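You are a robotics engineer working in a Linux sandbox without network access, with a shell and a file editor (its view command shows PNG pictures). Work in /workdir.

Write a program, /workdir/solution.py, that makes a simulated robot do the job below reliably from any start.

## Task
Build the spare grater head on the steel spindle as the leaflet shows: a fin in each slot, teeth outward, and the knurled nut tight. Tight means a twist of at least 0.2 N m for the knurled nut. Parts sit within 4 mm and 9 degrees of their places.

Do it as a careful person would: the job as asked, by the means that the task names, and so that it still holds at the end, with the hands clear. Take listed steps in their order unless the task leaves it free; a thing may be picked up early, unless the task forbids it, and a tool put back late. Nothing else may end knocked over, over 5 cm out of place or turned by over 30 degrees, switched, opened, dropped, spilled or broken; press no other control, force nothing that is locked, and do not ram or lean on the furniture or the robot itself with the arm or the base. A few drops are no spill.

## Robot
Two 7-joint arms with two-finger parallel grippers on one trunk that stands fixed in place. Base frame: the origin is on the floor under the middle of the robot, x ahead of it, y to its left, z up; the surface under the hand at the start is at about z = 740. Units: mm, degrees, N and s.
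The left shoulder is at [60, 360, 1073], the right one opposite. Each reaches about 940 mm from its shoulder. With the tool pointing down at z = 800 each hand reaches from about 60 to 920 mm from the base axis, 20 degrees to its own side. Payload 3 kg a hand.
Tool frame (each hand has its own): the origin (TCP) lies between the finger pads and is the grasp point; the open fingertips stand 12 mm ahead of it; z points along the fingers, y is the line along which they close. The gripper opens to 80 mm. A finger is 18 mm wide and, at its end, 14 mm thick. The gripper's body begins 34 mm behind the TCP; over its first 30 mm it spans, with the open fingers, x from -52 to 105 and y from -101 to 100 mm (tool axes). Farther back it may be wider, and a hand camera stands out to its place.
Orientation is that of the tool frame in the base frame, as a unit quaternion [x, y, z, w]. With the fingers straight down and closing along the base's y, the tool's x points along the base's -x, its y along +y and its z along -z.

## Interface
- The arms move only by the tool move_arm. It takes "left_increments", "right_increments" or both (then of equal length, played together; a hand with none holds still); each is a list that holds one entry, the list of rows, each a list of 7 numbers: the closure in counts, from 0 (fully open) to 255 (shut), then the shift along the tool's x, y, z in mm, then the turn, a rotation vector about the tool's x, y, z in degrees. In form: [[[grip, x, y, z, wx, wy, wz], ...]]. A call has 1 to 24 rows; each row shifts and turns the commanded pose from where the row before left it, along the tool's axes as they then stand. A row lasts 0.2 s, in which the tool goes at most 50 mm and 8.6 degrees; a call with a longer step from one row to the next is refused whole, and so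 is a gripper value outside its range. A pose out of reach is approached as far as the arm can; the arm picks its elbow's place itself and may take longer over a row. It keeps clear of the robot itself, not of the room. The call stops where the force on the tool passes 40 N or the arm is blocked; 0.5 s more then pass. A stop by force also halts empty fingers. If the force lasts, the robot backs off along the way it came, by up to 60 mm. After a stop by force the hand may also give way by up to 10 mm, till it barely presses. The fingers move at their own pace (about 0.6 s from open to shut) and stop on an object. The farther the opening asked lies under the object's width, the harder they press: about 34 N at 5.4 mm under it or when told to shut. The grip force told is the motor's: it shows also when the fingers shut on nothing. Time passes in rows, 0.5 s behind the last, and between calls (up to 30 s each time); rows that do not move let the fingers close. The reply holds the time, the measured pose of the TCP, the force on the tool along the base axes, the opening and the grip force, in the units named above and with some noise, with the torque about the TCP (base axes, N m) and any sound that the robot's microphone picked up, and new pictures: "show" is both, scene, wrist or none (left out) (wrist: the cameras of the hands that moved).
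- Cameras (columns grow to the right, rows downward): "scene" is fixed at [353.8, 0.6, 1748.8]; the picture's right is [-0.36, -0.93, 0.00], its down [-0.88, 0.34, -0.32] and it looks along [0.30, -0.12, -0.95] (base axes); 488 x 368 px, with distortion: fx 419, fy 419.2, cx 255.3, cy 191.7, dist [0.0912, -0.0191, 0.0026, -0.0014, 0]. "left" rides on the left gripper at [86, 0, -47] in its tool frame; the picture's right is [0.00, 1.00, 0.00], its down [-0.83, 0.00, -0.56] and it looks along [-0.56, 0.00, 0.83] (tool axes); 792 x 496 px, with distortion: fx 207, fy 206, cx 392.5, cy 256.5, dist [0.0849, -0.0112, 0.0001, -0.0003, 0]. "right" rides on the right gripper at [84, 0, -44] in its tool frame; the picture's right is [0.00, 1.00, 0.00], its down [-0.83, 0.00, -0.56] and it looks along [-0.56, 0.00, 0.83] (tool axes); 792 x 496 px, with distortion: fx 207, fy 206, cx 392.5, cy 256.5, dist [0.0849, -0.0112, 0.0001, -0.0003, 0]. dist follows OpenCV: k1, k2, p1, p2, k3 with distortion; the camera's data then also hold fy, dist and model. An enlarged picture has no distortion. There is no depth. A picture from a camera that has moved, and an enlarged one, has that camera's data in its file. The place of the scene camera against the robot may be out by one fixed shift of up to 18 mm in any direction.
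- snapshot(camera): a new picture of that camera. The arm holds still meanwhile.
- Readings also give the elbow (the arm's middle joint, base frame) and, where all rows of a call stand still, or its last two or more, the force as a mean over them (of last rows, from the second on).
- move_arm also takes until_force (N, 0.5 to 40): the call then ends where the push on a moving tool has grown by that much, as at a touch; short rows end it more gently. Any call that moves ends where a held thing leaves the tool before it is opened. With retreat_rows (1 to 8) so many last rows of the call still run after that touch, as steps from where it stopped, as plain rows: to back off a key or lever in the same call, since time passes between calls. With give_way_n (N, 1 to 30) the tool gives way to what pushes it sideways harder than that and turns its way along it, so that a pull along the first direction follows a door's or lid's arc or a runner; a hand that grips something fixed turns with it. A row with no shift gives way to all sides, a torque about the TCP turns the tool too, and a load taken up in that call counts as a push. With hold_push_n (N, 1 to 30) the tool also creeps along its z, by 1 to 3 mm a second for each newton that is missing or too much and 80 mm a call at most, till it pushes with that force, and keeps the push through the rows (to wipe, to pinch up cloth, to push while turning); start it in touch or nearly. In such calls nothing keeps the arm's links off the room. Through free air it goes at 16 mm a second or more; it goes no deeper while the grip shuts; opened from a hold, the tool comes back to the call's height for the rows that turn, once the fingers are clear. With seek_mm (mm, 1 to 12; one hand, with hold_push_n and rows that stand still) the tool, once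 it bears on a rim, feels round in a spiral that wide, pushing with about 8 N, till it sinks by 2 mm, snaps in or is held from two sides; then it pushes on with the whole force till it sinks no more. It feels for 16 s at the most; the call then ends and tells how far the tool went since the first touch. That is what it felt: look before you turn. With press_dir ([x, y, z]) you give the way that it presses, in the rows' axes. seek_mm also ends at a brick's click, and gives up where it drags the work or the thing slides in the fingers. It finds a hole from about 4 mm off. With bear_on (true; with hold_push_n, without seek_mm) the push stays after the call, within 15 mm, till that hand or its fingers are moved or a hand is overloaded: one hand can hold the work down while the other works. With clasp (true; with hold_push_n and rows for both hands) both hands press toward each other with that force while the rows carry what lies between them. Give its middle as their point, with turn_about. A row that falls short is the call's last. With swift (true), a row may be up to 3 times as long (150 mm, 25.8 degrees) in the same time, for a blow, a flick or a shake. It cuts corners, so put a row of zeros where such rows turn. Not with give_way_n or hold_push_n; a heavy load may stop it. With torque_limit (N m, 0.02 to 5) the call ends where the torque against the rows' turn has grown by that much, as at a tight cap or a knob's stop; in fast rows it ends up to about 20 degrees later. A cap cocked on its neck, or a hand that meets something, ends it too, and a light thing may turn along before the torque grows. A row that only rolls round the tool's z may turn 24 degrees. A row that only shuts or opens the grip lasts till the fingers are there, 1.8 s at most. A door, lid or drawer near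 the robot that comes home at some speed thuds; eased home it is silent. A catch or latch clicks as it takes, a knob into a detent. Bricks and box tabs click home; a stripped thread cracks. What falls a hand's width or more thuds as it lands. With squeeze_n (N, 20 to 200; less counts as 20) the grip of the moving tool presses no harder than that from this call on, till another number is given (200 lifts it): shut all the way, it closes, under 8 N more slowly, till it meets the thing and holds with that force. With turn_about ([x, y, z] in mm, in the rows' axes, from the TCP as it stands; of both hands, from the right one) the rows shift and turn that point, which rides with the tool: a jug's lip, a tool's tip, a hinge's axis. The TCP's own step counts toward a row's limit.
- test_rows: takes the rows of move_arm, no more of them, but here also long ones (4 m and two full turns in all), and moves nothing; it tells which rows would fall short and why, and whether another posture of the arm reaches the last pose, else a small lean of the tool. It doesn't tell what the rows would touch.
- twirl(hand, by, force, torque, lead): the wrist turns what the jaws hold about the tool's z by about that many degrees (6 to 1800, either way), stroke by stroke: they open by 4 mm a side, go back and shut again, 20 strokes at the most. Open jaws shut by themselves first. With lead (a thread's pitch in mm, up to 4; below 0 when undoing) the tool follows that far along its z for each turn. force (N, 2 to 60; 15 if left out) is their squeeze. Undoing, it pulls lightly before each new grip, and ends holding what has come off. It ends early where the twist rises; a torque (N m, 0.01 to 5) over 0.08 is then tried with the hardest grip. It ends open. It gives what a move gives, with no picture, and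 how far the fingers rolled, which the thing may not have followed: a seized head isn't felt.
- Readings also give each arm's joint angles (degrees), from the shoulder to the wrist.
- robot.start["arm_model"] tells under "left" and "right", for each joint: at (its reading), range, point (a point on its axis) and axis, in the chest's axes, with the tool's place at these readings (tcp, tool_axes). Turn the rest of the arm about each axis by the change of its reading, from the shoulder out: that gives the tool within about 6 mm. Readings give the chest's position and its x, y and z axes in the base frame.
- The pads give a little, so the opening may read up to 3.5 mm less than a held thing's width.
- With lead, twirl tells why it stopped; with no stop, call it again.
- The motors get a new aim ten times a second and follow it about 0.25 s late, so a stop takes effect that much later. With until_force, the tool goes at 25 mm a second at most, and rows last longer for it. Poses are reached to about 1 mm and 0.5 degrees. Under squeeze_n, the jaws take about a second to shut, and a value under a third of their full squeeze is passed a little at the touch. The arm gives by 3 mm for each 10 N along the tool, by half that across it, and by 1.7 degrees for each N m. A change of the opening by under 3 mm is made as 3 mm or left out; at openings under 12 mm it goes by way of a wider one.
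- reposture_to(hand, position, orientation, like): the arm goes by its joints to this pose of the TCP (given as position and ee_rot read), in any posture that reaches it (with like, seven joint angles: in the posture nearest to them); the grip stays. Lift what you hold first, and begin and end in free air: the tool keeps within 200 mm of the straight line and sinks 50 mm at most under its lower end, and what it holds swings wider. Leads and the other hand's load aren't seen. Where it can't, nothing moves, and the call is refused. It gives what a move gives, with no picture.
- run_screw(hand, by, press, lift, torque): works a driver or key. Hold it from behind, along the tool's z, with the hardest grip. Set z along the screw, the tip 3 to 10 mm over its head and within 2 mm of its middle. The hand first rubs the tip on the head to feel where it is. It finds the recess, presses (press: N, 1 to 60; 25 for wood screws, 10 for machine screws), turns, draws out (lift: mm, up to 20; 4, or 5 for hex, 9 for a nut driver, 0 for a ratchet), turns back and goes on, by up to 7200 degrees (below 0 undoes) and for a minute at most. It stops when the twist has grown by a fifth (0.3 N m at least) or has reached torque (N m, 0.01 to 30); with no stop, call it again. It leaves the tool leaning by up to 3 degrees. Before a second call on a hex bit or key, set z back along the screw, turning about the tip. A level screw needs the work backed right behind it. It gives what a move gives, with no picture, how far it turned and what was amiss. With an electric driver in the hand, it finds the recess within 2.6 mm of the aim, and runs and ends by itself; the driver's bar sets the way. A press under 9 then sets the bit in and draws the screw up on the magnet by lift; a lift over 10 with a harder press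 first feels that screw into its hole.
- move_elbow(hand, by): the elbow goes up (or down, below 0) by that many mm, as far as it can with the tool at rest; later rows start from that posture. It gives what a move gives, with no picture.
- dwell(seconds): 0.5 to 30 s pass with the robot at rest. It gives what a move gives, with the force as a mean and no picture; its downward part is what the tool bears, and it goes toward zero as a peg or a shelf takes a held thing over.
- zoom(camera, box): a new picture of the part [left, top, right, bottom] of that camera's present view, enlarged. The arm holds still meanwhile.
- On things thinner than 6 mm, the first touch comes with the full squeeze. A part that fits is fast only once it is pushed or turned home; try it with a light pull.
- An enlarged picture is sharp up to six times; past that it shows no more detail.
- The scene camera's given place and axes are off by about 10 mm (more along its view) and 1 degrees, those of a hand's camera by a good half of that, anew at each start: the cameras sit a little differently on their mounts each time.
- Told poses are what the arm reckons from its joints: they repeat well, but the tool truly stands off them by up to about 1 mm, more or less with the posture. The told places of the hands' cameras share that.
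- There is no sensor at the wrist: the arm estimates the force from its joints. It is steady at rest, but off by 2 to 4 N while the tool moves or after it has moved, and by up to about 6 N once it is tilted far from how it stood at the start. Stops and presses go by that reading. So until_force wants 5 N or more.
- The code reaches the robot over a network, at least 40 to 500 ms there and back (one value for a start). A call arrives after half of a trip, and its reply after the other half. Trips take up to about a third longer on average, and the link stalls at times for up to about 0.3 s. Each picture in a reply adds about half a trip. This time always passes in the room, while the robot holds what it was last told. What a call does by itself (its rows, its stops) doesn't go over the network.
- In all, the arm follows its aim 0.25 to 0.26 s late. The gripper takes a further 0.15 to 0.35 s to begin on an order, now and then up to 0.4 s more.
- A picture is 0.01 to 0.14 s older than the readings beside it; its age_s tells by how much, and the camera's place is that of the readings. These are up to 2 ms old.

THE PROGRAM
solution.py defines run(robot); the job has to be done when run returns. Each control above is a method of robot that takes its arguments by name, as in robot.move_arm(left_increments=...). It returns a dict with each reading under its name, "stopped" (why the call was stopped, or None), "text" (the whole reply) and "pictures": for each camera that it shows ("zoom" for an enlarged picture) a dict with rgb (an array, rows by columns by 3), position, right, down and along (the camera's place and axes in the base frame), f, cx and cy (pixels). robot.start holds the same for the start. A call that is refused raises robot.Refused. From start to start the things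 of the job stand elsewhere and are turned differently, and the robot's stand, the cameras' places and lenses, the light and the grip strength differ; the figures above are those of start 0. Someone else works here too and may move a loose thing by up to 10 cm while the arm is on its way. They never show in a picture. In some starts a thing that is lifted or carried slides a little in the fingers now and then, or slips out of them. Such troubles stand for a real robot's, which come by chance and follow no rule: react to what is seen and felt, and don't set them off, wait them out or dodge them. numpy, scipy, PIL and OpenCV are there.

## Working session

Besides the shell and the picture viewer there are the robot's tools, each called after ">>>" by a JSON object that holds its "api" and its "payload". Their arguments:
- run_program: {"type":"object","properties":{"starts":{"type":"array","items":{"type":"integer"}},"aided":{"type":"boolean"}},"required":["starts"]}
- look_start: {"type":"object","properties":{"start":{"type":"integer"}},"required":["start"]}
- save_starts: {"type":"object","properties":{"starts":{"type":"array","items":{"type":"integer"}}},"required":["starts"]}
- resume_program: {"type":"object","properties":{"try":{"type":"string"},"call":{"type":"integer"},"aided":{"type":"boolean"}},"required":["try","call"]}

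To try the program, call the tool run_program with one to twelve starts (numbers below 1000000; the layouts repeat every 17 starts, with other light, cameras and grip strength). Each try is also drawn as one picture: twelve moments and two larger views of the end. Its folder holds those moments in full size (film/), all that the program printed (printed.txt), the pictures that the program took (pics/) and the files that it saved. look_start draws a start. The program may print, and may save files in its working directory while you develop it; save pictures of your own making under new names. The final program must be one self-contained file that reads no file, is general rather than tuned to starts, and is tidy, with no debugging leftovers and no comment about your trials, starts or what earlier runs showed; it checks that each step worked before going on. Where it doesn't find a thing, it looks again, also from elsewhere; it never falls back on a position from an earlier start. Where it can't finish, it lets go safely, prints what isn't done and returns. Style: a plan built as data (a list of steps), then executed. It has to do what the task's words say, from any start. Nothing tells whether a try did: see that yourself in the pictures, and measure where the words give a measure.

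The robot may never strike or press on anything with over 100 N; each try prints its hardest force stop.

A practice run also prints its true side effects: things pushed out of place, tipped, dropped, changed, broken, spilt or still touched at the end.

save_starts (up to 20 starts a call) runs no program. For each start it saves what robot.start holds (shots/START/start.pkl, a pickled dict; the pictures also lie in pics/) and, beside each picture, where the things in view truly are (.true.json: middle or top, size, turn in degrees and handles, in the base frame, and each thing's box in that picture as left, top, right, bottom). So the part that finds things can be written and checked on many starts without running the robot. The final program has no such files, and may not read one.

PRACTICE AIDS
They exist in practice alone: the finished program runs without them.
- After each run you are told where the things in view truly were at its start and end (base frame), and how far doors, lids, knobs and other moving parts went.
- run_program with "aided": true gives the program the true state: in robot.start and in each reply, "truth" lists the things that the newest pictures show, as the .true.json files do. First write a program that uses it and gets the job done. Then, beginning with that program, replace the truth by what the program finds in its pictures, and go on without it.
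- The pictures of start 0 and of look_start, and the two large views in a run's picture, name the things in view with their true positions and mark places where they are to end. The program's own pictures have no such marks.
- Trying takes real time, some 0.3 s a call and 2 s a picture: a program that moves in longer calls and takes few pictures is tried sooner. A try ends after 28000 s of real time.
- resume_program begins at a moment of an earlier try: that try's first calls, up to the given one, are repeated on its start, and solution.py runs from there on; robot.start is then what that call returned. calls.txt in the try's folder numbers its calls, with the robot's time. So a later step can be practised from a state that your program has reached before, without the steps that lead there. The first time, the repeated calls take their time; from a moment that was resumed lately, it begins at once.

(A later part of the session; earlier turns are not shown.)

```bash
cd /workdir; cat dev/src/a_geometry.py dev/src/b_hand.py
```

```text
"""Builds the spare grater head on the steel spindle, guided by the two hand cameras.

Lengths are in mm and angles in degrees.  A tool pose is [x, y, z, yaw, lean]: at yaw 0 the
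camera is on the robot's side of the fingers, and a positive lean raises the camera.
"""
from collections import Counter
from contextlib import suppress
from copy import copy
from dataclasses import dataclass
from functools import cached_property
from itertools import product

import cv2
import numpy as np
from scipy.optimize import least_squares
from scipy.spatial.transform import Rotation


class Trouble(Exception):
    """Something did not go as planned; the step may be tried again."""


class NoWay(Trouble):
    """No pose was found that is both clear and in reach."""


# ---------------------------------------------------------------- geometry

def frame(place=(0, 0, 0), yaw=0.0, pitch=0.0):
    T = np.eye(4)
    cy, sy, cp, sp = (f(np.radians(a)) for a in (yaw, pitch) for f in (np.cos, np.sin))
    T[:3, :3] = [[cy * cp, -sy, cy * sp], [sy * cp, cy, sy * sp], [-sp, 0, cp]]
    T[:3, 3] = place
    return T


def frame_of(axes, place):
    u, _, vt = np.linalg.svd(axes)
    T = frame(place)
    T[:3, :3] = u @ vt
    return T


def nudge(step):
    """The frame of a shift followed by a rotation vector."""
    T = frame(step[:3])
    T[:3, :3] = cv2.Rodrigues(np.radians(step[3:6]))[0]
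    return T


def inverse(T):
    return np.linalg.inv(T)


def carry(T, points):
    return np.asarray(points, float) @ T[:3, :3].T + T[:3, 3]


def tool_frame(pose):
    return frame(pose[:3], pose[3], 180 + pose[4])


def yaw_of(T):
    return np.degrees(np.arctan2(-T[0, 1], T[1, 1]))


def heading(yaw):
    return frame(yaw=yaw)[:3, 0]


def bearing(vector):
    return np.degrees(np.arctan2(vector[1], vector[0]))


def wrap(angle, period=360.0):
    return (angle + period / 2) % period - period / 2


def raised(pose, by):
    return pose + [0, 0, by, 0, 0]


def lattice(low, high, spacing=8.0):
    """Points that fill a box."""
    axes = [np.linspace(a, b, int(np.ceil((b - a) / spacing)) + 1) for a, b in zip(low, high)]
    return np.stack(np.meshgrid(*axes), -1).reshape(-1, 3)


def pose_for(point, in_tool, yaw, lean):
    """The tool pose that brings a point of the tool frame to a point of the room."""
    return np.r_[point - carry(tool_frame([0, 0, 0, yaw, lean]), in_tool), yaw, lean]


# ---------------------------------------------------------------- cameras and arms

def camera_frame(picture):
    return frame_of(np.stack([picture[k] for k in ('right', 'down', 'along')], 1), picture['position'])


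class Lens:
    def __init__(self, picture):
        self.size = np.array(picture['rgb'].shape[1::-1])
        self.focal = np.array([picture['f'], picture.get('fy', picture['f'])])
        self.centre = np.array([picture['cx'], picture['cy']])
        self.distortion = np.array(picture.get('dist', np.zeros(5)), float)

    def pixels(self, points):
        """Where points of the camera frame show; points behind the camera land far outside."""
        xy = points[..., :2] / np.maximum(points[..., 2:], 1e-3)
        if self.distortion.any():
            k1, k2, p1, p2, _ = self.distortion
            x, y = xy[..., 0], xy[..., 1]
            r2 = np.minimum(x * x + y * y, 5.0)
            scale = 1 + k1 * r2 + k2 * r2 * r2 + 2 * (p1 * y + p2 * x)
            xy = np.stack([x * scale + p2 * r2, y * scale + p1 * r2], -1)
        return xy * self.focal + self.centre

    def rays(self, pixels):
        xy = (pixels - self.centre) / self.focal
        for _ in range(12):
            rays = np.concatenate([xy, np.ones_like(xy[..., :1])], -1)
            xy = xy + 0.8 * (pixels - self.pixels(rays)) / self.focal
        return rays

    def inside(self, pixels, border=0):
        return ((pixels >= border) & (pixels <= self.size - 1 - border)).all(-1)


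class View:
    """A picture of a hand camera, with the place of the tool when it was taken."""

    def __init__(self, hand, picture):
        self.hand = hand
        self.rgb = picture['rgb']
        self.lens = Lens(picture)
        self.tool = camera_frame(picture) @ inverse(hand.told_mount)
        self.opening = hand.opening
        self.shade = cv2.GaussianBlur(np.sqrt(self.rgb.astype(np.float32) * 255), (0, 0), 1.1)

    @cached_property
    def edge_tensor(self):
        """At half size: the edges' doubled angles as vectors, of length one where they are strong."""
        small = cv2.GaussianBlur(self.shade, (0, 0), 1.3)[::2, ::2]
        gy, gx = np.gradient(small, axis=(0, 1))
        tensor = np.stack([(gx * gx - gy * gy).sum(2), 2 * (gx * gy).sum(2)], 2)
        return tensor / ((gx * gx + gy * gy).sum(2, keepdims=True) + 30)

    @property
    def camera(self):
        return self.tool @ self.hand.mount

    def pixels(self, points):
        return self.lens.pixels(carry(inverse(self.camera), points))

    def on_level(self, pixels, z):
        """Where the lines of sight through these pixels meet a level plane."""
        rays = self.lens.rays(np.asarray(pixels, float)) @ self.camera[:3, :3].T
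        eye = self.camera[:3, 3]
        return eye + rays * (z - eye[2]) / np.minimum(rays[..., 2:], -1e-3)


def finger_points(opening, closed):
    """Points of the tool frame that the fingers sweep as they shut."""
    one = np.vstack([lattice((-7, closed / 2, 12), (7, opening / 2 + 14, 12), 4),
                     lattice((-9, closed / 2, -6), (9, opening / 2 + 14, 10), 4),
                     lattice((-10, closed / 2, -34), (10, opening / 2 + 26, -14))])
    return np.vstack([one, one * [1, -1, 1]])


FINGERTIP, FLANGE = 12.0, (0, 0, -207)
BALL = np.array([p for p in lattice([-1] * 3, [1] * 3, 0.2) if p @ p < 1.01 and p[2] < 0.01])
BODY = np.vstack([lattice((-24, -102, -100), (24, 102, -34)), lattice((-52, -21, -85), (-24, 21, -45)),
                  lattice((-30, 0, -155), (30, 96, -100)), lattice((-16, -102, -118), (16, 0, -100)),
                  *(50 * BALL[BALL[:, 2] > -0.01] - [0, 0, z] for z in range(105, 260, 20))])


class Hand:
    ROW_SHIFT, ROW_TURN, MOST_ROWS = 45.0, 8.0, 24

    def __init__(self, robot, side):
        self.robot, self.side = robot, side
        self.reading = robot.start
        picture = robot.start['pictures'].get(side) or robot.snapshot(camera=side)['pictures'][side]
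        self.lens = Lens(picture)
        self.told_mount = inverse(self.tool) @ camera_frame(picture)
        self.mount = self.told_mount
        self.shoulder = np.add(robot.start['chest position'], robot.start['arm_model'][side]['point'][0])
        self.outward = np.sign(self.shoulder[1])
        self.roll_range = np.sort(-self.outward * np.array(robot.start['arm_model'][side]['range'][6]))
        self.grip = 0
        self.hold = None
        self.losses = []            # where things slipped out
        self.posture = None         # the joints' angles while it waits
        self.pad_views = []
        self.table_tint = None
        self.resync()

    @property
    def tool(self):
        return frame_of(Rotation.from_quat(self.reading[self.side + '_ee_rot']).as_matrix(),
                        self.reading[self.side + '_position'])

    @property
    def opening(self):
        return self.reading[self.side + '_opening']

    @property
    def joints(self):
        return self.reading[self.side + '_joint angles']

    @property
    def elbow(self):
        return np.array(self.reading[self.side + '_elbow'])

    def wrist(self, pose):
        """The middle of the wrist and the angle of its last joint, for an elbow that is up."""
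        tool = tool_frame(pose)
        flange = carry(tool, FLANGE)
        x, y, _ = (self.shoulder + [0, 0, 200] - flange) @ tool[:3, :3]
        upright = bearing(pose[:3] - self.shoulder) - pose[3]
        return flange + 88 * tool[:3, :2] @ (x, y) / np.hypot(x, y), upright + wrap(bearing((x, -y)) - upright)

    def bend(self, pose):
        """By how much the tool points down from the forearm.  Near nothing, the wrist may turn over."""
        arm = self.wrist(pose)[0] - self.shoulder
        out, stretch = heading(bearing(arm)), np.linalg.norm(arm)
        slope = np.arccos(min(1, (stretch ** 2 + 393 ** 2 - 327 ** 2) / (2 * 393 * stretch))) - np.arcsin(arm[2] / stretch)
        along = tool_frame(pose)[:3, 2]
        return np.degrees(np.arctan2(-along[2], along @ out) - slope) - 12

    def strain(self, pose):
        """How near a pose is to the arm's limits; it is out of reach above one."""
        wrist, roll = self.wrist(pose)
        low, high = self.roll_range
        stretch = np.linalg.norm(wrist - self.shoulder)
        return max(stretch / 717, 260 / stretch, 1 - self.bend(pose) / 150, abs(2 * roll - low - high) / (high - low - 12))

    def yaws(self, point, step, first=0.0):
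        """Of the yaws so many degrees apart, those that the last joint may allow at a point."""
        low, high = bearing(point - self.shoulder) - np.flip(self.roll_range)
        return np.arange(low + (first - low) % step, high, step)

    def outline(self, pose, extra=(0, 0, 0)):
        """Points of the room that the hand and the arm take up, with further ones of the tool frame."""
        eye = self.mount[:3, 3]
        camera = np.vstack([eye + lattice((-16, -16, -20), (20, 16, 14)), np.linspace((28, 0, -103), eye, 10)])
        wrist = self.wrist(pose)[0]
        forearm = [70 * BALL + wrist + share * (self.shoulder + [0, 0, 100] - wrist) for share in (0, 0.15, 0.3)]
        elbow = (self.shoulder[0], wrist[1] + 105 * self.outward, self.shoulder[2] + 320)
        return np.vstack([carry(tool_frame(pose), np.vstack([BODY * [1, self.outward, 1], camera, extra])), *forearm, elbow])

    def can_follow(self, poses):
        turns = np.linalg.norm(np.diff([self.pose, *poses], axis=0)[:, 3:], axis=1)
        step = max(30, turns.sum() / (self.MOST_ROWS - len(poses)))
        frames = [tool_frame(p) for a, b, turn in zip([self.pose, *poses], poses, turns)
                  for p in np.linspace(a, b, 2 + int(turn / step))[1:]]
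        verdict = self.robot.test_rows(**{self.side + '_increments': [self.rows(frames)]})['text']
        self.verdict = verdict  #DEV
        return 'every row is in reach' in verdict

    @property
    def measured_pose(self):
        """Its yaw counts the full turns that the last joint has made."""
        tool = self.tool
        yaw = yaw_of(tool)
        pose = np.r_[tool[:3, 3], yaw, np.degrees(np.arctan2(-tool[:3, 2] @ heading(yaw), -tool[2, 2]))]
        return pose + [0, 0, 0, 360 * round((self.wrist(pose)[1] + self.outward * self.joints[6]) / 360), 0]

    def resync(self):
        """Takes the measured pose as the commanded one, as the robot does after a stop."""
        self.aim, self.pose = self.tool, self.measured_pose

    def rows(self, frames):
        steps = [inverse(a) @ b for a, b in zip([self.aim] + frames, frames)]
        return [[self.grip, *map(float, T[:3, 3]),
                 *map(float, Rotation.from_matrix(T[:3, :3]).as_rotvec(degrees=True))] for T in steps]

    def send(self, rows, **options):
        """Plays rows.  Tells what cut them short, if anything did."""
        self.reading = self.robot.move_arm(**{self.side + '_increments': [rows]}, **options)
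        if 'left the tool' in (self.reading['stopped'] or '') or self.hold and self.opening < 0.4:
            log('SLIP', getattr(self.hold.thing, 'name', 'fin') if self.hold else None, self.tool[:3, 3], self.reading['clock'])  #DEV
            self.lose()
            raise Trouble(f'what the {self.side} hand held has slipped out')
        return self.reading['stopped'] or next((key for key in self.reading if 'out of reach' in key), None)

    def lose(self):
        self.hold = None
        self.losses.append(self.tool[:3, 3])
        self.resync()

    def move(self, goal, shift=ROW_SHIFT, **options):
        """Goes straight to a pose.  Tells what cut the way short, if anything did."""
        span = goal - self.pose
        count = max(np.linalg.norm(span[:3]) / shift, np.linalg.norm(span[3:]) / self.ROW_TURN, 1)
        poses = np.linspace(self.pose, goal, int(np.ceil(count)) + 1)[1:]
        for first in range(0, len(poses), self.MOST_ROWS):
            batch = poses[first:first + self.MOST_ROWS]
            hindrance = self.send(self.rows([tool_frame(pose) for pose in batch]), **options)
            if hindrance:
                return hindrance
            self.aim, self.pose = tool_frame(batch[-1]), batch[-1]
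        return None

    def go(self, goal, shift=ROW_SHIFT):
        hindrance = self.move(goal, shift)
        if hindrance:
            self.resync()
            raise Trouble(f'the {self.side} arm was held up ({hindrance})')

    def settle(self, pose, point=(0, 0, 0), swing=1.5, within=0.25):
        """Brings a point of the tool to where this pose has it.

        The joints stick on very short moves, so each correction comes in anew from above and aside.
        """
        aim = pose
        for _ in range(4):
            self.go(aim + [0, swing, 3, 0, 0], shift=12)
            self.go(aim, shift=1.5)
            miss = carry(tool_frame(pose), point) - carry(self.tool, point)
            log('   settle', miss)  #DEV
            if np.hypot(*miss[:2]) < within:
                break
            aim = aim + [*miss, 0, 0]

    def sink(self, by, shift=2.0):
        """Goes down by so much, or till it touches something.  Tells whether it went all the way."""
        hindrance = self.move(raised(self.pose, -by), shift, until_force=6)
        if hindrance:
            self.pose = raised(self.pose, self.tool[2, 3] - self.pose[2])
            self.aim = tool_frame(self.pose)
        return not hindrance

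    def rise(self, by, shift=ROW_SHIFT):
        self.go(raised(self.pose, by), shift)

    def press(self, shift=(0, 0, 0), rows=6, **options):
        """Presses the fingertips down on what they touch, while the tool goes by a level shift."""
        frames = [frame(share * np.array(shift)) @ self.aim for share in np.linspace(0, 1, rows + 1)[1:]]
        self.send(self.rows(frames), hold_push_n=8, press_dir=[float(v) for v in -self.aim[2, :3]], **options)
        self.resync()

    def reposture(self, pose):
        """Goes to a pose by the joints, into the posture that the arm has while it waits."""
        tool = tool_frame(pose)
        self.reading = self.robot.reposture_to(hand=self.side, position=tool[:3, 3].tolist(), like=self.posture,
                                               orientation=Rotation.from_matrix(tool[:3, :3]).as_quat().tolist())
        self.resync()

    def raise_elbow(self):
        """Lifts the elbow if it has drifted to one side."""
        aside = heading(bearing(carry(self.tool, FLANGE) - self.shoulder) + 90)
        if abs(aside @ (self.elbow - self.shoulder)) > 45:
            before = aside @ (self.elbow - self.shoulder)  #DEV
            self.reading = self.robot.move_elbow(hand=self.side, by=200)
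            log('elbow', before, aside @ (self.elbow - self.shoulder))  #DEV

    def ask(self, opening):
        self.grip = int(round(255 * (1 - opening / 80)))

    def jaws(self, opening):
        self.ask(opening)
        self.send([[self.grip, 0, 0, 0, 0, 0, 0]], squeeze_n=200)

    def release(self, opening):
        self.jaws(opening)
        self.hold = None

    def snapshot(self):
        return View(self, self.robot.snapshot(camera=self.side)['pictures'][self.side])

    def zoom(self, points):
        """An enlarged picture that holds these points of the room."""
        pixels = self.lens.pixels(carry(inverse(self.tool @ self.mount), points))
        low, high = pixels.min(0), pixels.max(0)
        size = self.lens.size * np.clip(((high - low + 6) / self.lens.size).max(), 1 / 6, 0.9)
        corner = np.clip((low + high - size) / 2, 0, self.lens.size - 1 - size)
        box = [int(v) for v in (*corner, *(corner + size))]
        return View(self, self.robot.zoom(camera=self.side, box=box)['pictures']['zoom'])
```

```bash
cd /workdir; cat dev/src/f_bench.py dev/src/g_cell.py
```

```text
# ---------------------------------------------------------------- the things of the job

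@dataclass(frozen=True)
class Part:
    """A round part that goes on the spindle.  Heights are those of its underside above the table."""
    name: str
    shape: Turned
    colours: tuple
    lies_at: float      # where it is found
    seat: float         # where it ends
    let_go: float       # the lowest that the hand can take it
    toe: float          # how far the fingertips stay above its underside
    leans: tuple        # of the tool, with which it can go on the spindle
    keyed: bool = False

    @property
    def width(self):
        return 2 * self.shape.radius

    @cached_property
    def bulk(self):
        return np.vstack([disc(radius) + [0, 0, z] for radius, z in self.shape.profile])

    @property
    def flat(self):
        """Whether the fingers have to reach below it, so that it has to lie on a prop."""
        return self.toe < 0

    def middle(self, place):
        return carry(place, (0, 0, self.shape.height / 2))


PLATE = Part('brass plate', PLATE_SHAPE, ('gold', 'pine'), 18, 68, 78, -6, (38, 44))
HUB = Part('slotted hub', HUB_SHAPE, ('blue',), 0, 72, 81, 3.5, (38, 44), keyed=True)
CAP = Part('nose cap', CAP_SHAPE, ('blue',), 0, 128, 128, 2.5, (0, 10, 20, 30))
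WASHER = Part('red washer', WASHER_SHAPE, ('red',), 18, 146, 152, -4.5, (0, 10, 20, 30, 38, 44))
NUT = Part('knurled nut', NUT_SHAPE, ('gold', 'pine'), 0, 148.5, 156, 3, (0,))
PARTS = (PLATE, HUB, CAP, WASHER, NUT)

TIP = 158.0                                 # the spindle's end above the table
PEDESTAL = np.array([35.0, 0, 18])          # where the plate lies on the rest
SLOT_ANGLES = (0, 90, 180, 270, 45, 135, 225, 315)
FIXTURES = {'holder': (box(25, 155), ('pine',), range(90, 270, 2), 14),
            'stand': (box(40, 40), ('pine',), range(-45, 45, 5), 12),
            'rest': (box(75, 40), ('walnut', 'gold', 'red'), range(-90, 90, 4), 8),
            'drain disc': (disc(46), ('white',), (0,), 31)}


class Bench:
    """What is known of the table: where things are, and how far the head is built."""

    def __init__(self, wall):
        self.table = 740.0
        self.wall = wall            # one is taken to stand at the table's right end; till that is seen, right by the arm
        self.places = {}            # the frames of the fixtures and of the parts that lie about
        self.mounted = []
        self.fins = list(range(len(HOLDER_SLOTS)))
        self.lifted = set()         # the holder's slots whose fin may have been lost
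        self.balks = Counter()      # the failed grasps at each of them
        self.strays = []            # the frames of fins that were dropped
        self.filled = []
        self.hub = None             # its frame once it is on the spindle
        self.tops = self.clutter = self.first_oddity = None
        self.surveys = 0

    def read(self, views):
        """Finds the things in wide pictures."""
        self.tops = tops = [TopView(view, self.table) for view in views]
        self.wall, self.strays = right_end(tops), []
        self.places = {name: self.places[name] for name in ('stand',) if name in self.places}
        for name, (outline, colours, yaws, _) in FIXTURES.items():
            if name not in self.places:
                self.adopt(name, likely_places(tops, outline, colours, yaws), 0)
        if 'stand' not in self.places:
            raise Trouble('the spindle is not to be seen')
        for part in PARTS:
            if part not in self.mounted:
                self.adopt(part, likely_places(tops, disc(part.shape.radius), part.colours), part.lies_at)
        self.map_clutter()
        if self.first_oddity is None:
            self.first_oddity = cv2.dilate(oddity(tops, self.blocks()), kernel(8))

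    def map_clutter(self):
        self.clutter = clutter_heights(self.tops, self.blocks(), self.places['stand'])

    def news(self, near):
        """Points where something unknown has turned up; first the plain ones that are near one of these."""
        odd = oddity(self.tops, self.blocks()) - self.first_oddity
        peaks = table_top(self.tops) & (odd > 0.04) & (odd >= cv2.dilate(odd, kernel(24)))
        distance = np.min([np.linalg.norm(GRID[peaks] - point[:2], axis=1) for point in near], 0)
        order = np.argsort((1 + (distance / 80) ** 2) / np.minimum(odd[peaks], 0.3))
        log('  news', np.c_[GRID[peaks], odd[peaks]][order[:6]].round(2).tolist())  #DEV
        return [np.r_[xy, self.table] for xy in GRID[peaks][order]]

    def haunts(self, part, losses):
        """Points where a part may be: where it seems to be, where something has turned up, and where its colour shows."""
        seems = [self.places[part][:3, 3]] if part in self.places else []
        coloured = [place[:3, 3] for place in likely_places(self.tops, disc(part.shape.radius), part.colours)]
        points = seems + self.news(losses or [self.on_spindle()[:3, 3]])[:3] + coloured[:3]
        return [point for i, point in enumerate(points) if all(np.linalg.norm((point - other)[:2]) > 15 for other in points[:i])]

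    def adopt(self, thing, candidates, height):
        """Takes the best place for a thing that no other has taken."""
        taken = np.zeros(CELLS, np.uint8)
        for foot, _ in self.blocks(without=['rest'] * (height > 0)):
            paint(taken, foot, 1)
        for place in candidates:
            if not cv2.dilate(taken, kernel(6))[cells_of(place[:, 3])]:
                self.places[thing] = frame((0, 0, self.table + height)) @ place
                return

    def place_of(self, thing):
        if thing not in self.places:
            raise Trouble(f'the {getattr(thing, "name", thing)} is not to be seen')
        return self.places[thing]

    def on_spindle(self, height=0.0):
        return self.places['stand'] @ frame((0, 0, height))

    def is_on_spindle(self, part):
        return part in self.places and np.linalg.norm((self.places[part] - self.on_spindle())[:2, 3]) < 6

    def hides(self, point, eye):
        """Whether the spindle, with what is on it, stands between an eye and a point beside it."""
        x, y, z = carry(inverse(self.on_spindle()), np.linspace(point, eye, 30)).T
        aside, radius = np.hypot(x, y), np.where(z > PLATE.seat, 42 if self.mounted else 22, 22)
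        return aside[0] > 22 and ((aside < radius) & (z < TIP)).any()

    def fingers_fit(self, part, yaw):
        """The washer lies on a bar along its rest; the fingers have to straddle that."""
        return part is not WASHER or abs(wrap(yaw - yaw_of(self.place_of('rest')), 180)) < 28

    def blocks(self, without=()):
        """The known things as (footprint, top)."""
        shapes = {name: [(outline, top)] for name, (outline, _, _, top) in FIXTURES.items()}
        shapes['stand'] += [(box(16, 68), 7), (disc(14), 68)]
        if 'spindle' not in without:
            shapes['stand'] += [(disc(5), TIP), *((disc(p.shape.radius), p.seat + p.shape.height + 4) for p in self.mounted)]
            shapes['stand'] += [(disc(radius), top) for radius, top in ((37, 116), (31, 126), (24, 133)) if self.filled]
        if 'fins' not in without:
            shapes['holder'] += [(carry(HOLDER_SLOTS[fin], box(14, 2, 13)), 60) for fin in self.fins]
        if 'props' not in without:
            shapes['rest'] += [(disc(18) + PEDESTAL * [1, 1, 0], 18), (box(20, 4, -40), 18)]
        known = {thing: place for thing, place in self.places.items() if thing not in without}
        loose = [carry(known[part], part.bulk) for part in PARTS if part in known] + [carry(place, FIN_BULK) for place in self.strays]
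        return [(carry(known[name], outline), known[name][2, 3] + top) for name in FIXTURES if name in known
                for outline, top in shapes[name]] + [(bulk, bulk[:, 2].max() + 4) for bulk in loose]

    def heights(self, without=()):
        return Heights(self.clutter, self.blocks(without))

    def foreseen(self, part):
        """The bench as it will be when this part's turn has come."""
        later = copy(self)
        later.mounted = PARTS[:PARTS.index(part)]
        later.places = {thing: place for thing, place in self.places.items() if thing not in later.mounted}
        if HUB in later.mounted:
            later.fins, later.filled = [], SLOT_ANGLES
        return later

    def room(self, without=()):
        """For each cell, how far the bare table reaches round it."""
        bare = self.heights(without).widened[..., 0] < self.table + 3
        return CELL * cv2.distanceTransform(bare.astype(np.uint8), cv2.DIST_L2, 5)

    def free_spots(self):
        """Places on the near part of the table, those with the most room round them first."""
        room = self.room()
        near = max(420, self.places['stand'][0, 3] - 320)
        spots = lattice((near, -330, self.table), (near + 240, 90, self.table), 30)
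        return sorted(spots, key=lambda spot: -room[cells_of(spot)])[:8]


# ---------------------------------------------------------------- moving about

@dataclass
class Hold:
    """How a thing sits in a hand: its origin in the tool frame, the lean that makes it upright,
    and its yaw less the tool's."""
    thing: object
    numbers: np.ndarray
    bulk: np.ndarray

    @classmethod
    def of(cls, thing, tool, place, bulk):
        """The fingers draw a thing's middle between them as they shut."""
        T = inverse(tool) @ place
        origin = T[:3, 3] - [0, carry(T, bulk.mean(0))[1], 0]
        return cls(thing, np.r_[origin, bearing((-T[2, 2], T[0, 2])), bearing((T[1, 1], T[1, 0]))], bulk)

    @staticmethod
    def frame_for(numbers):
        return frame(numbers[:3], 0, -180 - numbers[3]) @ frame(yaw=numbers[4])

    @property
    def frame(self):
        return self.frame_for(self.numbers)

    @property
    def points(self):
        return carry(self.frame, self.bulk)

    def pose(self, origin, yaw):
        return pose_for(origin, self.numbers[:3], yaw, self.numbers[3])

    def resting(self, spot, yaw, lean):
        """The pose that has the thing touch down on a spot."""
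        pose = pose_for(spot, self.points.mean(0), yaw, lean)
        return raised(pose, spot[2] - carry(tool_frame(pose), self.points)[:, 2].min())


@dataclass
class Way:
    """A way to do something: the hand travels to the first pose and goes straight to the others."""
    hand: Hand
    poses: list
    fingers: np.ndarray
    rank: float = 0
    thing: object = None
    sight: np.ndarray = None        # a point that the camera has to see from the first two poses

    @cached_property
    def strain(self):
        return max(map(self.hand.strain, self.poses))


class Cell:
    """Both hands and the table.  One hand works at a time; the other waits at its side."""
    WAITING = {'right': np.array([590.0, -335, 1100, 0, 0]), 'left': np.array([470.0, 370, 1100, 0, 0])}
    EASY_REACH = (530.0, 620.0)

    def __init__(self, robot):
        self.robot = robot
        self.hands = [Hand(robot, side) for side in ('right', 'left')]
        self.bench = Bench(wall=self.hands[0].shoulder[1] - 150)

    def drawn_in(self, hand, pose):
        """The pose shifted so that the wrist is at an easy distance from the shoulder, and off the wall."""
        out = (carry(tool_frame(pose), FLANGE) - hand.shoulder) * [1, 1, 0]
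        reach = np.linalg.norm(out)
        pose = pose + [*(out * (np.clip(reach, *self.EASY_REACH) / reach - 1)), 0, 0]
        return pose + [0, max(0, self.bench.wall + 40 - hand.outline(pose)[:, 1].min()), 0, 0, 0]

    def route(self, hand, goal):
        """Poses that lead up, over everything and down to a goal.  Large turns are made at an easy reach."""
        stops = [hand.pose, goal]
        turn = np.linalg.norm((goal - hand.pose)[3:])
        if turn > 30:
            stops[1:1] = [self.drawn_in(hand, pose) for pose in np.linspace(hand.pose, goal, 2 + int(turn / 70))]
        level = 1060
        if self.bench.clutter is not None:
            heights = self.bench.heights()
            extra = finger_points(hand.opening, hand.opening)
            extra = np.vstack([extra, hand.hold.points]) if hand.hold else extra
            level = 10 + max(pose[2] + heights.lift_needed(hand.outline(pose, extra))[3]
                             for a, b in zip(stops, stops[1:])
                             for pose in np.linspace(a, b, 2 + int(np.linalg.norm((b - a) * [1, 1, 0, 2, 2]) / 25)))
        poses = [hand.pose, *(raised(pose, max(0, level - pose[2])) for pose in stops), goal]
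        return [b for a, b in zip(poses, poses[1:]) if np.linalg.norm(b - a) > 0.01]

    def follow(self, hand, goal):
        """The elbow may swing out as the hand turns, so the nearer it is to the wall, the shorter are the moves."""
        for leg, pose in enumerate(self.route(hand, goal)):
            share = 0
            while share < 1:
                if leg or share:
                    hand.raise_elbow()
                    hand.resync()
                span, room = pose - hand.pose, max(20, hand.elbow[1] - self.bench.wall - 75)
                share = min(1, room / (1 + 0.3 * abs(span[1]) + 2.5 * np.linalg.norm(span[3:])))
                hand.go(hand.pose + share * span)
                if hand.elbow[1] < self.bench.wall + 125: log('near wall', hand.elbow, self.bench.wall, hand.pose)  #DEV

    def park(self, hand):
        if np.linalg.norm(hand.pose - self.WAITING[hand.side]) > 10:
            self.follow(hand, self.WAITING[hand.side])

    def straighten(self, hand):
        """Brings an arm back by its joints if it has got into a posture from which no row leads home."""
        home = self.WAITING[hand.side]
        if hand.posture and np.linalg.norm(hand.pose - home) > 10 and not hand.can_follow(self.route(hand, home)):
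            hand.move(raised(hand.pose, max(0, home[2] - hand.pose[2])))
            hand.reposture(home)

    def busy_hand(self):
        return next((hand for hand in self.hands if hand.hold), None)

    def losses(self):
        return [point for hand in self.hands for point in hand.losses]

    def other(self, hand):
        return self.hands[hand is self.hands[0]]

    def travel(self, hand, goal):
        self.park(self.other(hand))
        self.follow(hand, goal)
        log('at', hand.side, goal, hand.joints, hand.reading['clock'])  #DEV

    def clearance(self, way, heights):
        """The room left round the hand all along a way; none if it is out of reach or its sight is barred."""
        hand = way.hand
        if way.strain > 1 or way.sight is not None and any(
                self.bench.hides(way.sight, carry(tool_frame(pose), hand.mount[:3, 3])) for pose in way.poses[:2]):
            return 0
        points = np.vstack([hand.outline(pose, way.fingers) for pose in way.poses])
        ahead, aside, above = (points - self.WAITING[self.other(hand).side][:3]).T
        barred = (ahead < 130) & (aside * hand.outward < 125) & (above > -60) | (points[:, 1] < self.bench.wall)
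        return 0 if barred.any() else heights.clearance(points)

    def choose(self, ways, heights, what):
        """The best of these ways that is clear and that the arm can follow."""
        rated = [(self.clearance(way, heights), way) for way in ways]
        rated = sorted((entry for entry in rated if entry[0]),
                       key=lambda entry: (-min(entry[0], 6), entry[1].rank, max(0.8, entry[1].strain) - entry[0] / 200))
        for _, way in rated[:15]:
            self.park(self.other(way.hand))
            if way.hand.can_follow(self.route(way.hand, way.poses[0]) + way.poses[1:]):
                log('chose', what, way.hand.side, way.poses[-1], 'clear', _, 'of', len(rated), 'strain', way.strain)  #DEV
                return way
            log('  rejected', way.hand.side, way.poses[-1], way.hand.verdict)  #DEV
        raise NoWay(f'there is no clear way to {what}')
```

```bash
cd /workdir; cat dev/src/h_look.py; cat dev/rec.py; cat dev/sum.py
```

```text
# ---------------------------------------------------------------- looking

def around(place, radius, top, bottom=0):
    return carry(place, lattice((-radius, -radius, bottom), (radius, radius, top), 200))


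class Lookout(Cell):
    SURVEY = {'right': ((520, -260, 1080, 0, 20), (760, -220, 1080, 120, 25)),
              'left': ((520, 120, 1080, 0, 20), (760, 120, 1080, -120, 25))}

    def find_cameras(self):
        """Finds where each camera sits on its hand, from how it sees the finger pads."""
        for hand in self.hands:
            self.park(hand)
            hand.posture = list(hand.joints)
        for hand in self.hands:
            views = []
            for opening in (24, 80):
                hand.jaws(opening)
                views.insert(0, hand.zoom(carry(hand.tool, lattice((-14, -opening / 2 - 22, -14), (14, opening / 2 + 22, 18), 200))))
                keep('pads', views[0])  #DEV

            def scene(numbers, count=2):
                return [(view, pads(view.opening), inverse(hand.told_mount @ nudge(numbers))) for view in views[:count]]

            start = max(([0, 0, depth, 0, 0, 0] for depth in range(-33, 34, 3)),
                        key=lambda numbers: Sight(*scene(numbers)[0]).hunt(110)[1])
            numbers, _ = fit(lambda numbers: scene(numbers, 1), start, [6, 6, 4, 0.3, 0.3, 0.3], hunt=110)
            numbers, share = fit(scene, numbers, [6, 6, 4, 0.4, 0.4, 0.4], hunt=20)
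            log('pads', hand.side, numbers, share)  #DEV
            if share < 0.4:
                raise Trouble(f'the {hand.side} camera does not show the finger pads')
            hand.mount, hand.pad_views = hand.told_mount @ nudge(numbers), views

    def survey(self):
        """Looks over the whole table from four places, other ones each time."""
        shift = 30 * heading(110 * self.bench.surveys) * (self.bench.surveys > 0)
        self.bench.surveys += 1
        views = []
        for hand in self.hands[::-1]:
            hand.jaws(80)
            for pose in self.SURVEY[hand.side]:
                self.travel(hand, np.add(pose, [*shift, 0, 0]))
                views.append(hand.snapshot())
                keep('survey', views[-1])  #DEV
        self.bench.read(views)
        log('survey', {getattr(k, 'name', k): np.round([*v[:3, 3], yaw_of(v)], 1).tolist() for k, v in self.bench.places.items()})  #DEV

    def find_spindle(self):
        """Looks at the spindle's stand from several sides, which also settles the cameras' places."""
        for hand in self.hands:
            stand = self.bench.place_of('stand')
            views = []
            for turn, lean, back in ((-65, 0, 222), (0, -8, 294), (65, 0, 222), (10, 0, 130)):
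                ways = [Way(hand, [pose_for(stand[:3, 3] - back * heading(yaw) + [0, 0, 277], hand.mount[:3, 3], yaw, lean)],
                            finger_points(80, 80), rank)
                        for rank, yaw in enumerate(bearing(stand[:3, 3] - hand.shoulder) + np.linspace(turn, turn / 2, 4))]
                with suppress(NoWay):
                    self.travel(hand, self.choose(ways, self.bench.heights(), "a view of the spindle's stand").poses[0])
                    views.append(hand.zoom(around(stand, 48, 32)))
                    keep('foot', views[-1])  #DEV

            def scene(numbers):
                mount = hand.mount @ nudge(numbers[:6])
                return ([(view, pads(view.opening), inverse(mount)) for view in hand.pad_views]
                        + [(view, STAND_SHAPE, inverse(view.tool @ mount) @ frame(numbers[6:9] + astray, numbers[9]))
                           for view, astray in zip(views, numbers[10:].reshape(-1, 3))])

            start = np.r_[np.zeros(6), stand[:3, 3], yaw_of(stand), np.zeros(3 * len(views))]
            numbers, share = fit(scene, start, np.r_[3, 3, 3, 0.7, 0.7, 0.7, 5, 5, 3, 3, np.full(3 * len(views), 0.4)], hunt=40)
            log('stand', hand.side, numbers[:10], share, len(views))  #DEV
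            if share < 0.35 or len(views) < 2:
                del self.bench.places['stand']
                raise Trouble("the spindle's stand is not where it seemed to be")
            hand.mount = hand.mount @ nudge(numbers[:6])
            self.bench.places['stand'] = frame(numbers[6:9], numbers[9])
            self.bench.table = numbers[8]

    def look_along(self, way, points):
        """Pictures of some points from the first two poses of a way."""
        self.travel(way.hand, way.poses[0])
        views = [way.hand.zoom(points)]
        for pose in way.poses[1:2]:
            way.hand.go(pose)
            views.append(way.hand.zoom(points))
        return views

    def look_from(self, eyes, points, what):
        """Pictures of some points from above.  eyes(yaw) lists sets of places for the camera, the best first."""
        middle = points.mean(0)
        ways = [Way(hand, [pose_for(eye, hand.mount[:3, 3], yaw, lean) for eye in places], finger_points(80, 0), 500 * rank, sight=middle)
                for hand in self.hands for lean in (0, 12) for yaw in hand.yaws(middle, 20) for rank, places in enumerate(eyes(yaw))]
        for way in ways:
            way.rank += np.linalg.norm((way.poses[0] - way.hand.pose) * [1, 1, 1, 3, 3]) + 4000 * max(0, way.strain - 0.93)
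        return self.look_along(self.choose(ways, self.bench.heights(), 'a view of ' + what), points)

    def look_down(self, radius, height):
        """A picture from straight above the spindle, of a ring of this radius at this height."""
        eye = self.bench.on_spindle(TIP + 100)[:3, 3]
        return self.look_from(lambda yaw: [[eye]], carry(self.bench.on_spindle(height), disc(radius)), 'the spindle')[0]

    def look_at(self, point):
        """Two pictures of a place on the table, from above and a little to either side."""
        def eyes(yaw):
            return [carry(frame(point, yaw), [(-50, -35, height), (-50, 35, height)]) for height in (150, 190, 240)]

        views = self.look_from(eyes, carry(frame(point), disc(90)), 'the table')
        for view in views: keep('look at', view, guess=point)  #DEV
        return views


# ---------------------------------------------------------------- handling things that lie flat or askew

def low_side(bulk):
    """A point between a thing's middle and where it touches the table."""
    return 0.7 * bulk.mean(0) + 0.3 * bulk[bulk[:, 2] < bulk[:, 2].min() + 3].mean(0)


class Handling(Lookout):
    @staticmethod
    def shut_on(hand, hold, width, within):
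        opening = hand.opening
        hand.jaws(0)
        log('shut', hand.opening, hand.reading[hand.side + '_gripper_force'], hold.numbers, hand.tool[:3, 3], hand.reading['clock'])  #DEV
        if abs(hand.opening - width) > within:
            hand.jaws(opening)
            raise Trouble('the fingers did not shut on the part')
        hand.hold = hold

    def set_down(self, hand, suits=lambda place: True, first=()):
        """Puts what a hand holds on a free spot, as nearly upright as the hand can lean there.  Gives its frame."""
        hold, ways = hand.hold, []
        upright, fingers = hold.numbers[3], np.vstack([finger_points(80, 0), hold.points])
        leans = {np.clip(upright, -20 - more, 40 + more) for more in range(0, 21, 4)}
        for (rank, spot), lean in product([*((-100, spot) for spot in first), *enumerate(self.bench.free_spots())], leans):
            for yaw in hand.yaws(spot, 30):
                pose = hold.resting(spot, yaw, lean)
                way = Way(hand, [raised(pose, 14)], fingers, thing=tool_frame(pose) @ hold.frame)
                way.rank = rank + 10 * abs(lean - upright) + 100 * max(0, way.strain - 0.88) + abs(yaw - hand.pose[3]) / 40
                if hand.outline(pose)[:, 2].min() > self.bench.table + 2 and suits(way.thing):
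                    ways.append(way)
        way = self.choose(ways, self.bench.heights(), 'a free place')
        self.travel(hand, way.poses[0])
        hand.sink(18)
        hand.release(min(80, hand.opening + 16))
        hand.rise(40)
        return way.thing

    @staticmethod
    def pinch_way(hand, point, yaw, width, rank=0):
        """The fingertips down to just above this point of a flat thing's underside."""
        poses = [np.r_[point + [0, 0, FINGERTIP + lift], yaw, 0] for lift in (70, 30, 5)]
        return Way(hand, poses, finger_points(width + 8, width), rank, width, point)

    @staticmethod
    def pinch(way, thing, place, bulk):
        """Lifts a flat thing by its edges.  If the fingertips meet what it lies on, they press on that as they shut."""
        hand, width = way.hand, way.thing
        hand.settle(way.poses[-1], within=0.6)
        if hand.sink(11, shift=1):
            hand.jaws(width - 3)
        else:
            hand.press()
            hand.ask(width - 2)
            hand.press(rows=8, squeeze_n=20)
        log('pinch', hand.opening, hand.reading[hand.side + '_gripper_force'], hand.tool[:3, 3], hand.reading['clock'])  #DEV
        if hand.reading[hand.side + '_gripper_force'] > 6 and abs(hand.opening - width) < 2.5:
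            gap = hand.tool[2, 3] - FINGERTIP - carry(place, bulk)[:, 2].min()
            hand.hold = Hold.of(thing, hand.tool, frame((0, 0, gap * (abs(gap) < 3))) @ place, bulk)
        hand.rise(30, shift=5)
        if not hand.hold:
            raise Trouble('the fingertips did not catch the flat part')

    def drag(self, top, bulk, merit=lambda shift: 0, without=()):
        """Presses the shut fingertips on a thing's top and draws it to where there is more room.

        merit(shift) tells how much else speaks for a shift.  Gives the shift made.
        """
        if bulk[:, 2].min() > self.bench.table + 6 and np.linalg.norm(top[:2] - self.bench.on_spindle()[:2, 3]) > 60:
            raise NoWay('a part cannot be lifted, and lies on something that would be dragged along')
        room, ways = self.bench.room(without), []
        for turn, length in product(range(0, 360, 30), (40, 80, 120)):
            shift = length * heading(turn)
            rank = length / 10 - merit(shift) - sum(min(20, room[cells_of(bulk + share * shift)].min()) for share in (0.3, 0.6, 1))
            end = np.r_[(top + shift)[:2], self.bench.table + 5]
            ways += [Way(hand, [pose_for(point, (0, 0, FINGERTIP), yaw, lean) for point in (top + [0, 0, 10], top + [0, 0, 3], end)],
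                         finger_points(0, 0), rank - lean, shift)
                     for hand in self.hands for lean in (0, -15) for yaw in hand.yaws(top, 45)]
        way = self.choose(ways, self.bench.heights(without), 'draw a part out')
        hand = way.hand
        hand.jaws(0)
        self.travel(hand, way.poses[0])
        hand.sink(20, shift=1.5)
        log('drag', way.thing, hand.tool[:3, 3], top)  #DEV
        hand.press(rows=3)
        hand.press(way.thing, rows=24)
        log('  dragged', hand.tool[:3, 3], hand.reading['stopped'])  #DEV
        hand.rise(30)
        hand.jaws(80)
        return way.thing




# ---- dev only: records every view and a log
import pickle, traceback, time
np.set_printoptions(precision=2, suppress=True, linewidth=250)
REC, LOG, TRUTH = [], [], [None]
def log(*a):
    LOG.append(' '.join('%.2f' % x if isinstance(x, float) else str(x).replace('\n', ' / ') for x in a))
def keep(tag, v, **kw):
    ok, buf = cv2.imencode('.png', v.rgb)
    L = v.lens
    REC.append(dict(tag=tag, side=v.hand.side, png=buf, tool=v.tool, opening=v.opening, told_mount=v.hand.told_mount, mount=v.hand.mount,
                    f=L.focal, c=L.centre, dist=L.distortion, line=len(LOG), truth=TRUTH[0], **kw))
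    return v
class Spy:
    def __init__(s, r): s.r = r; s.n = 0
    def __getattr__(s, k):
        a = getattr(s.r, k)
        if k in ('start', 'Refused'): return a
        def f(**kw):
            o = a(**kw); s.n += 1
            if k in ('zoom', 'snapshot'): TRUTH[0] = o.get('truth')
            tail = o.get('text', '').split('chest axes')[-1][50:]
            odd = {q: o[q] for q in o if 'sound' in q and o[q]}
            if k == 'move_arm' and ((o.get('stopped') and 'until_force' not in kw) or odd): log('!! call', s.n, o.get('stopped'), odd, tail[:300])
            return o
        return f
_run = run
def run(robot):
    try: _run(Spy(robot))
    except Exception: log('CRASH', traceback.format_exc()); print(traceback.format_exc()[-600:])
    finally:
        log('cpu', time.process_time())
        pickle.dump(REC, open('rec.pkl', 'wb')); open('log.txt', 'w').write('\n'.join(LOG) + '\n')
import sys,glob,re
for d in sorted(glob.glob(f'/workdir/runs/{sys.argv[1]}_start*')):
    L=open(d+'/log.txt').read().split('\n'); print('##',d.split('/')[-1],'lifts',sum(l.startswith('shut') for l in L),'downs',sum(l.startswith('down') for l in L),L[-2][:20])
    step=last=''
    for l in L:
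        if l.startswith('=='): step=l[3:]
        if l.startswith('shut'): last=l
        if l.startswith('SLIP'): print('  ',l,'| from',last[last.rindex('['):])
        if l.startswith(('TROUBLE','CRASH')) or l.startswith('!!') and 'left the tool' not in l: print('  ',l[:150] if l[0]!='C' else l[-300:])
        if l.startswith('hold'):
            v=[float(x) for x in re.search(r'\[(.*?)\]',l)[1].split()]
            if max(abs(v[0]),abs(v[2]))>1.6 or abs(v[3])>2: print('   slid?',step,l)
        if l.startswith('seat') and '[' in l and (float(l.split()[-1])<0.4 or abs(float(re.search(r'\[(.*?)\]',l)[1].split()[2])-1.5)>2): print('   seat?',step,l)
        if l.startswith('twirl') and 'strokes' in l and 'call it again' not in l and len(sys.argv)>2: print('  ',l[:260])
```

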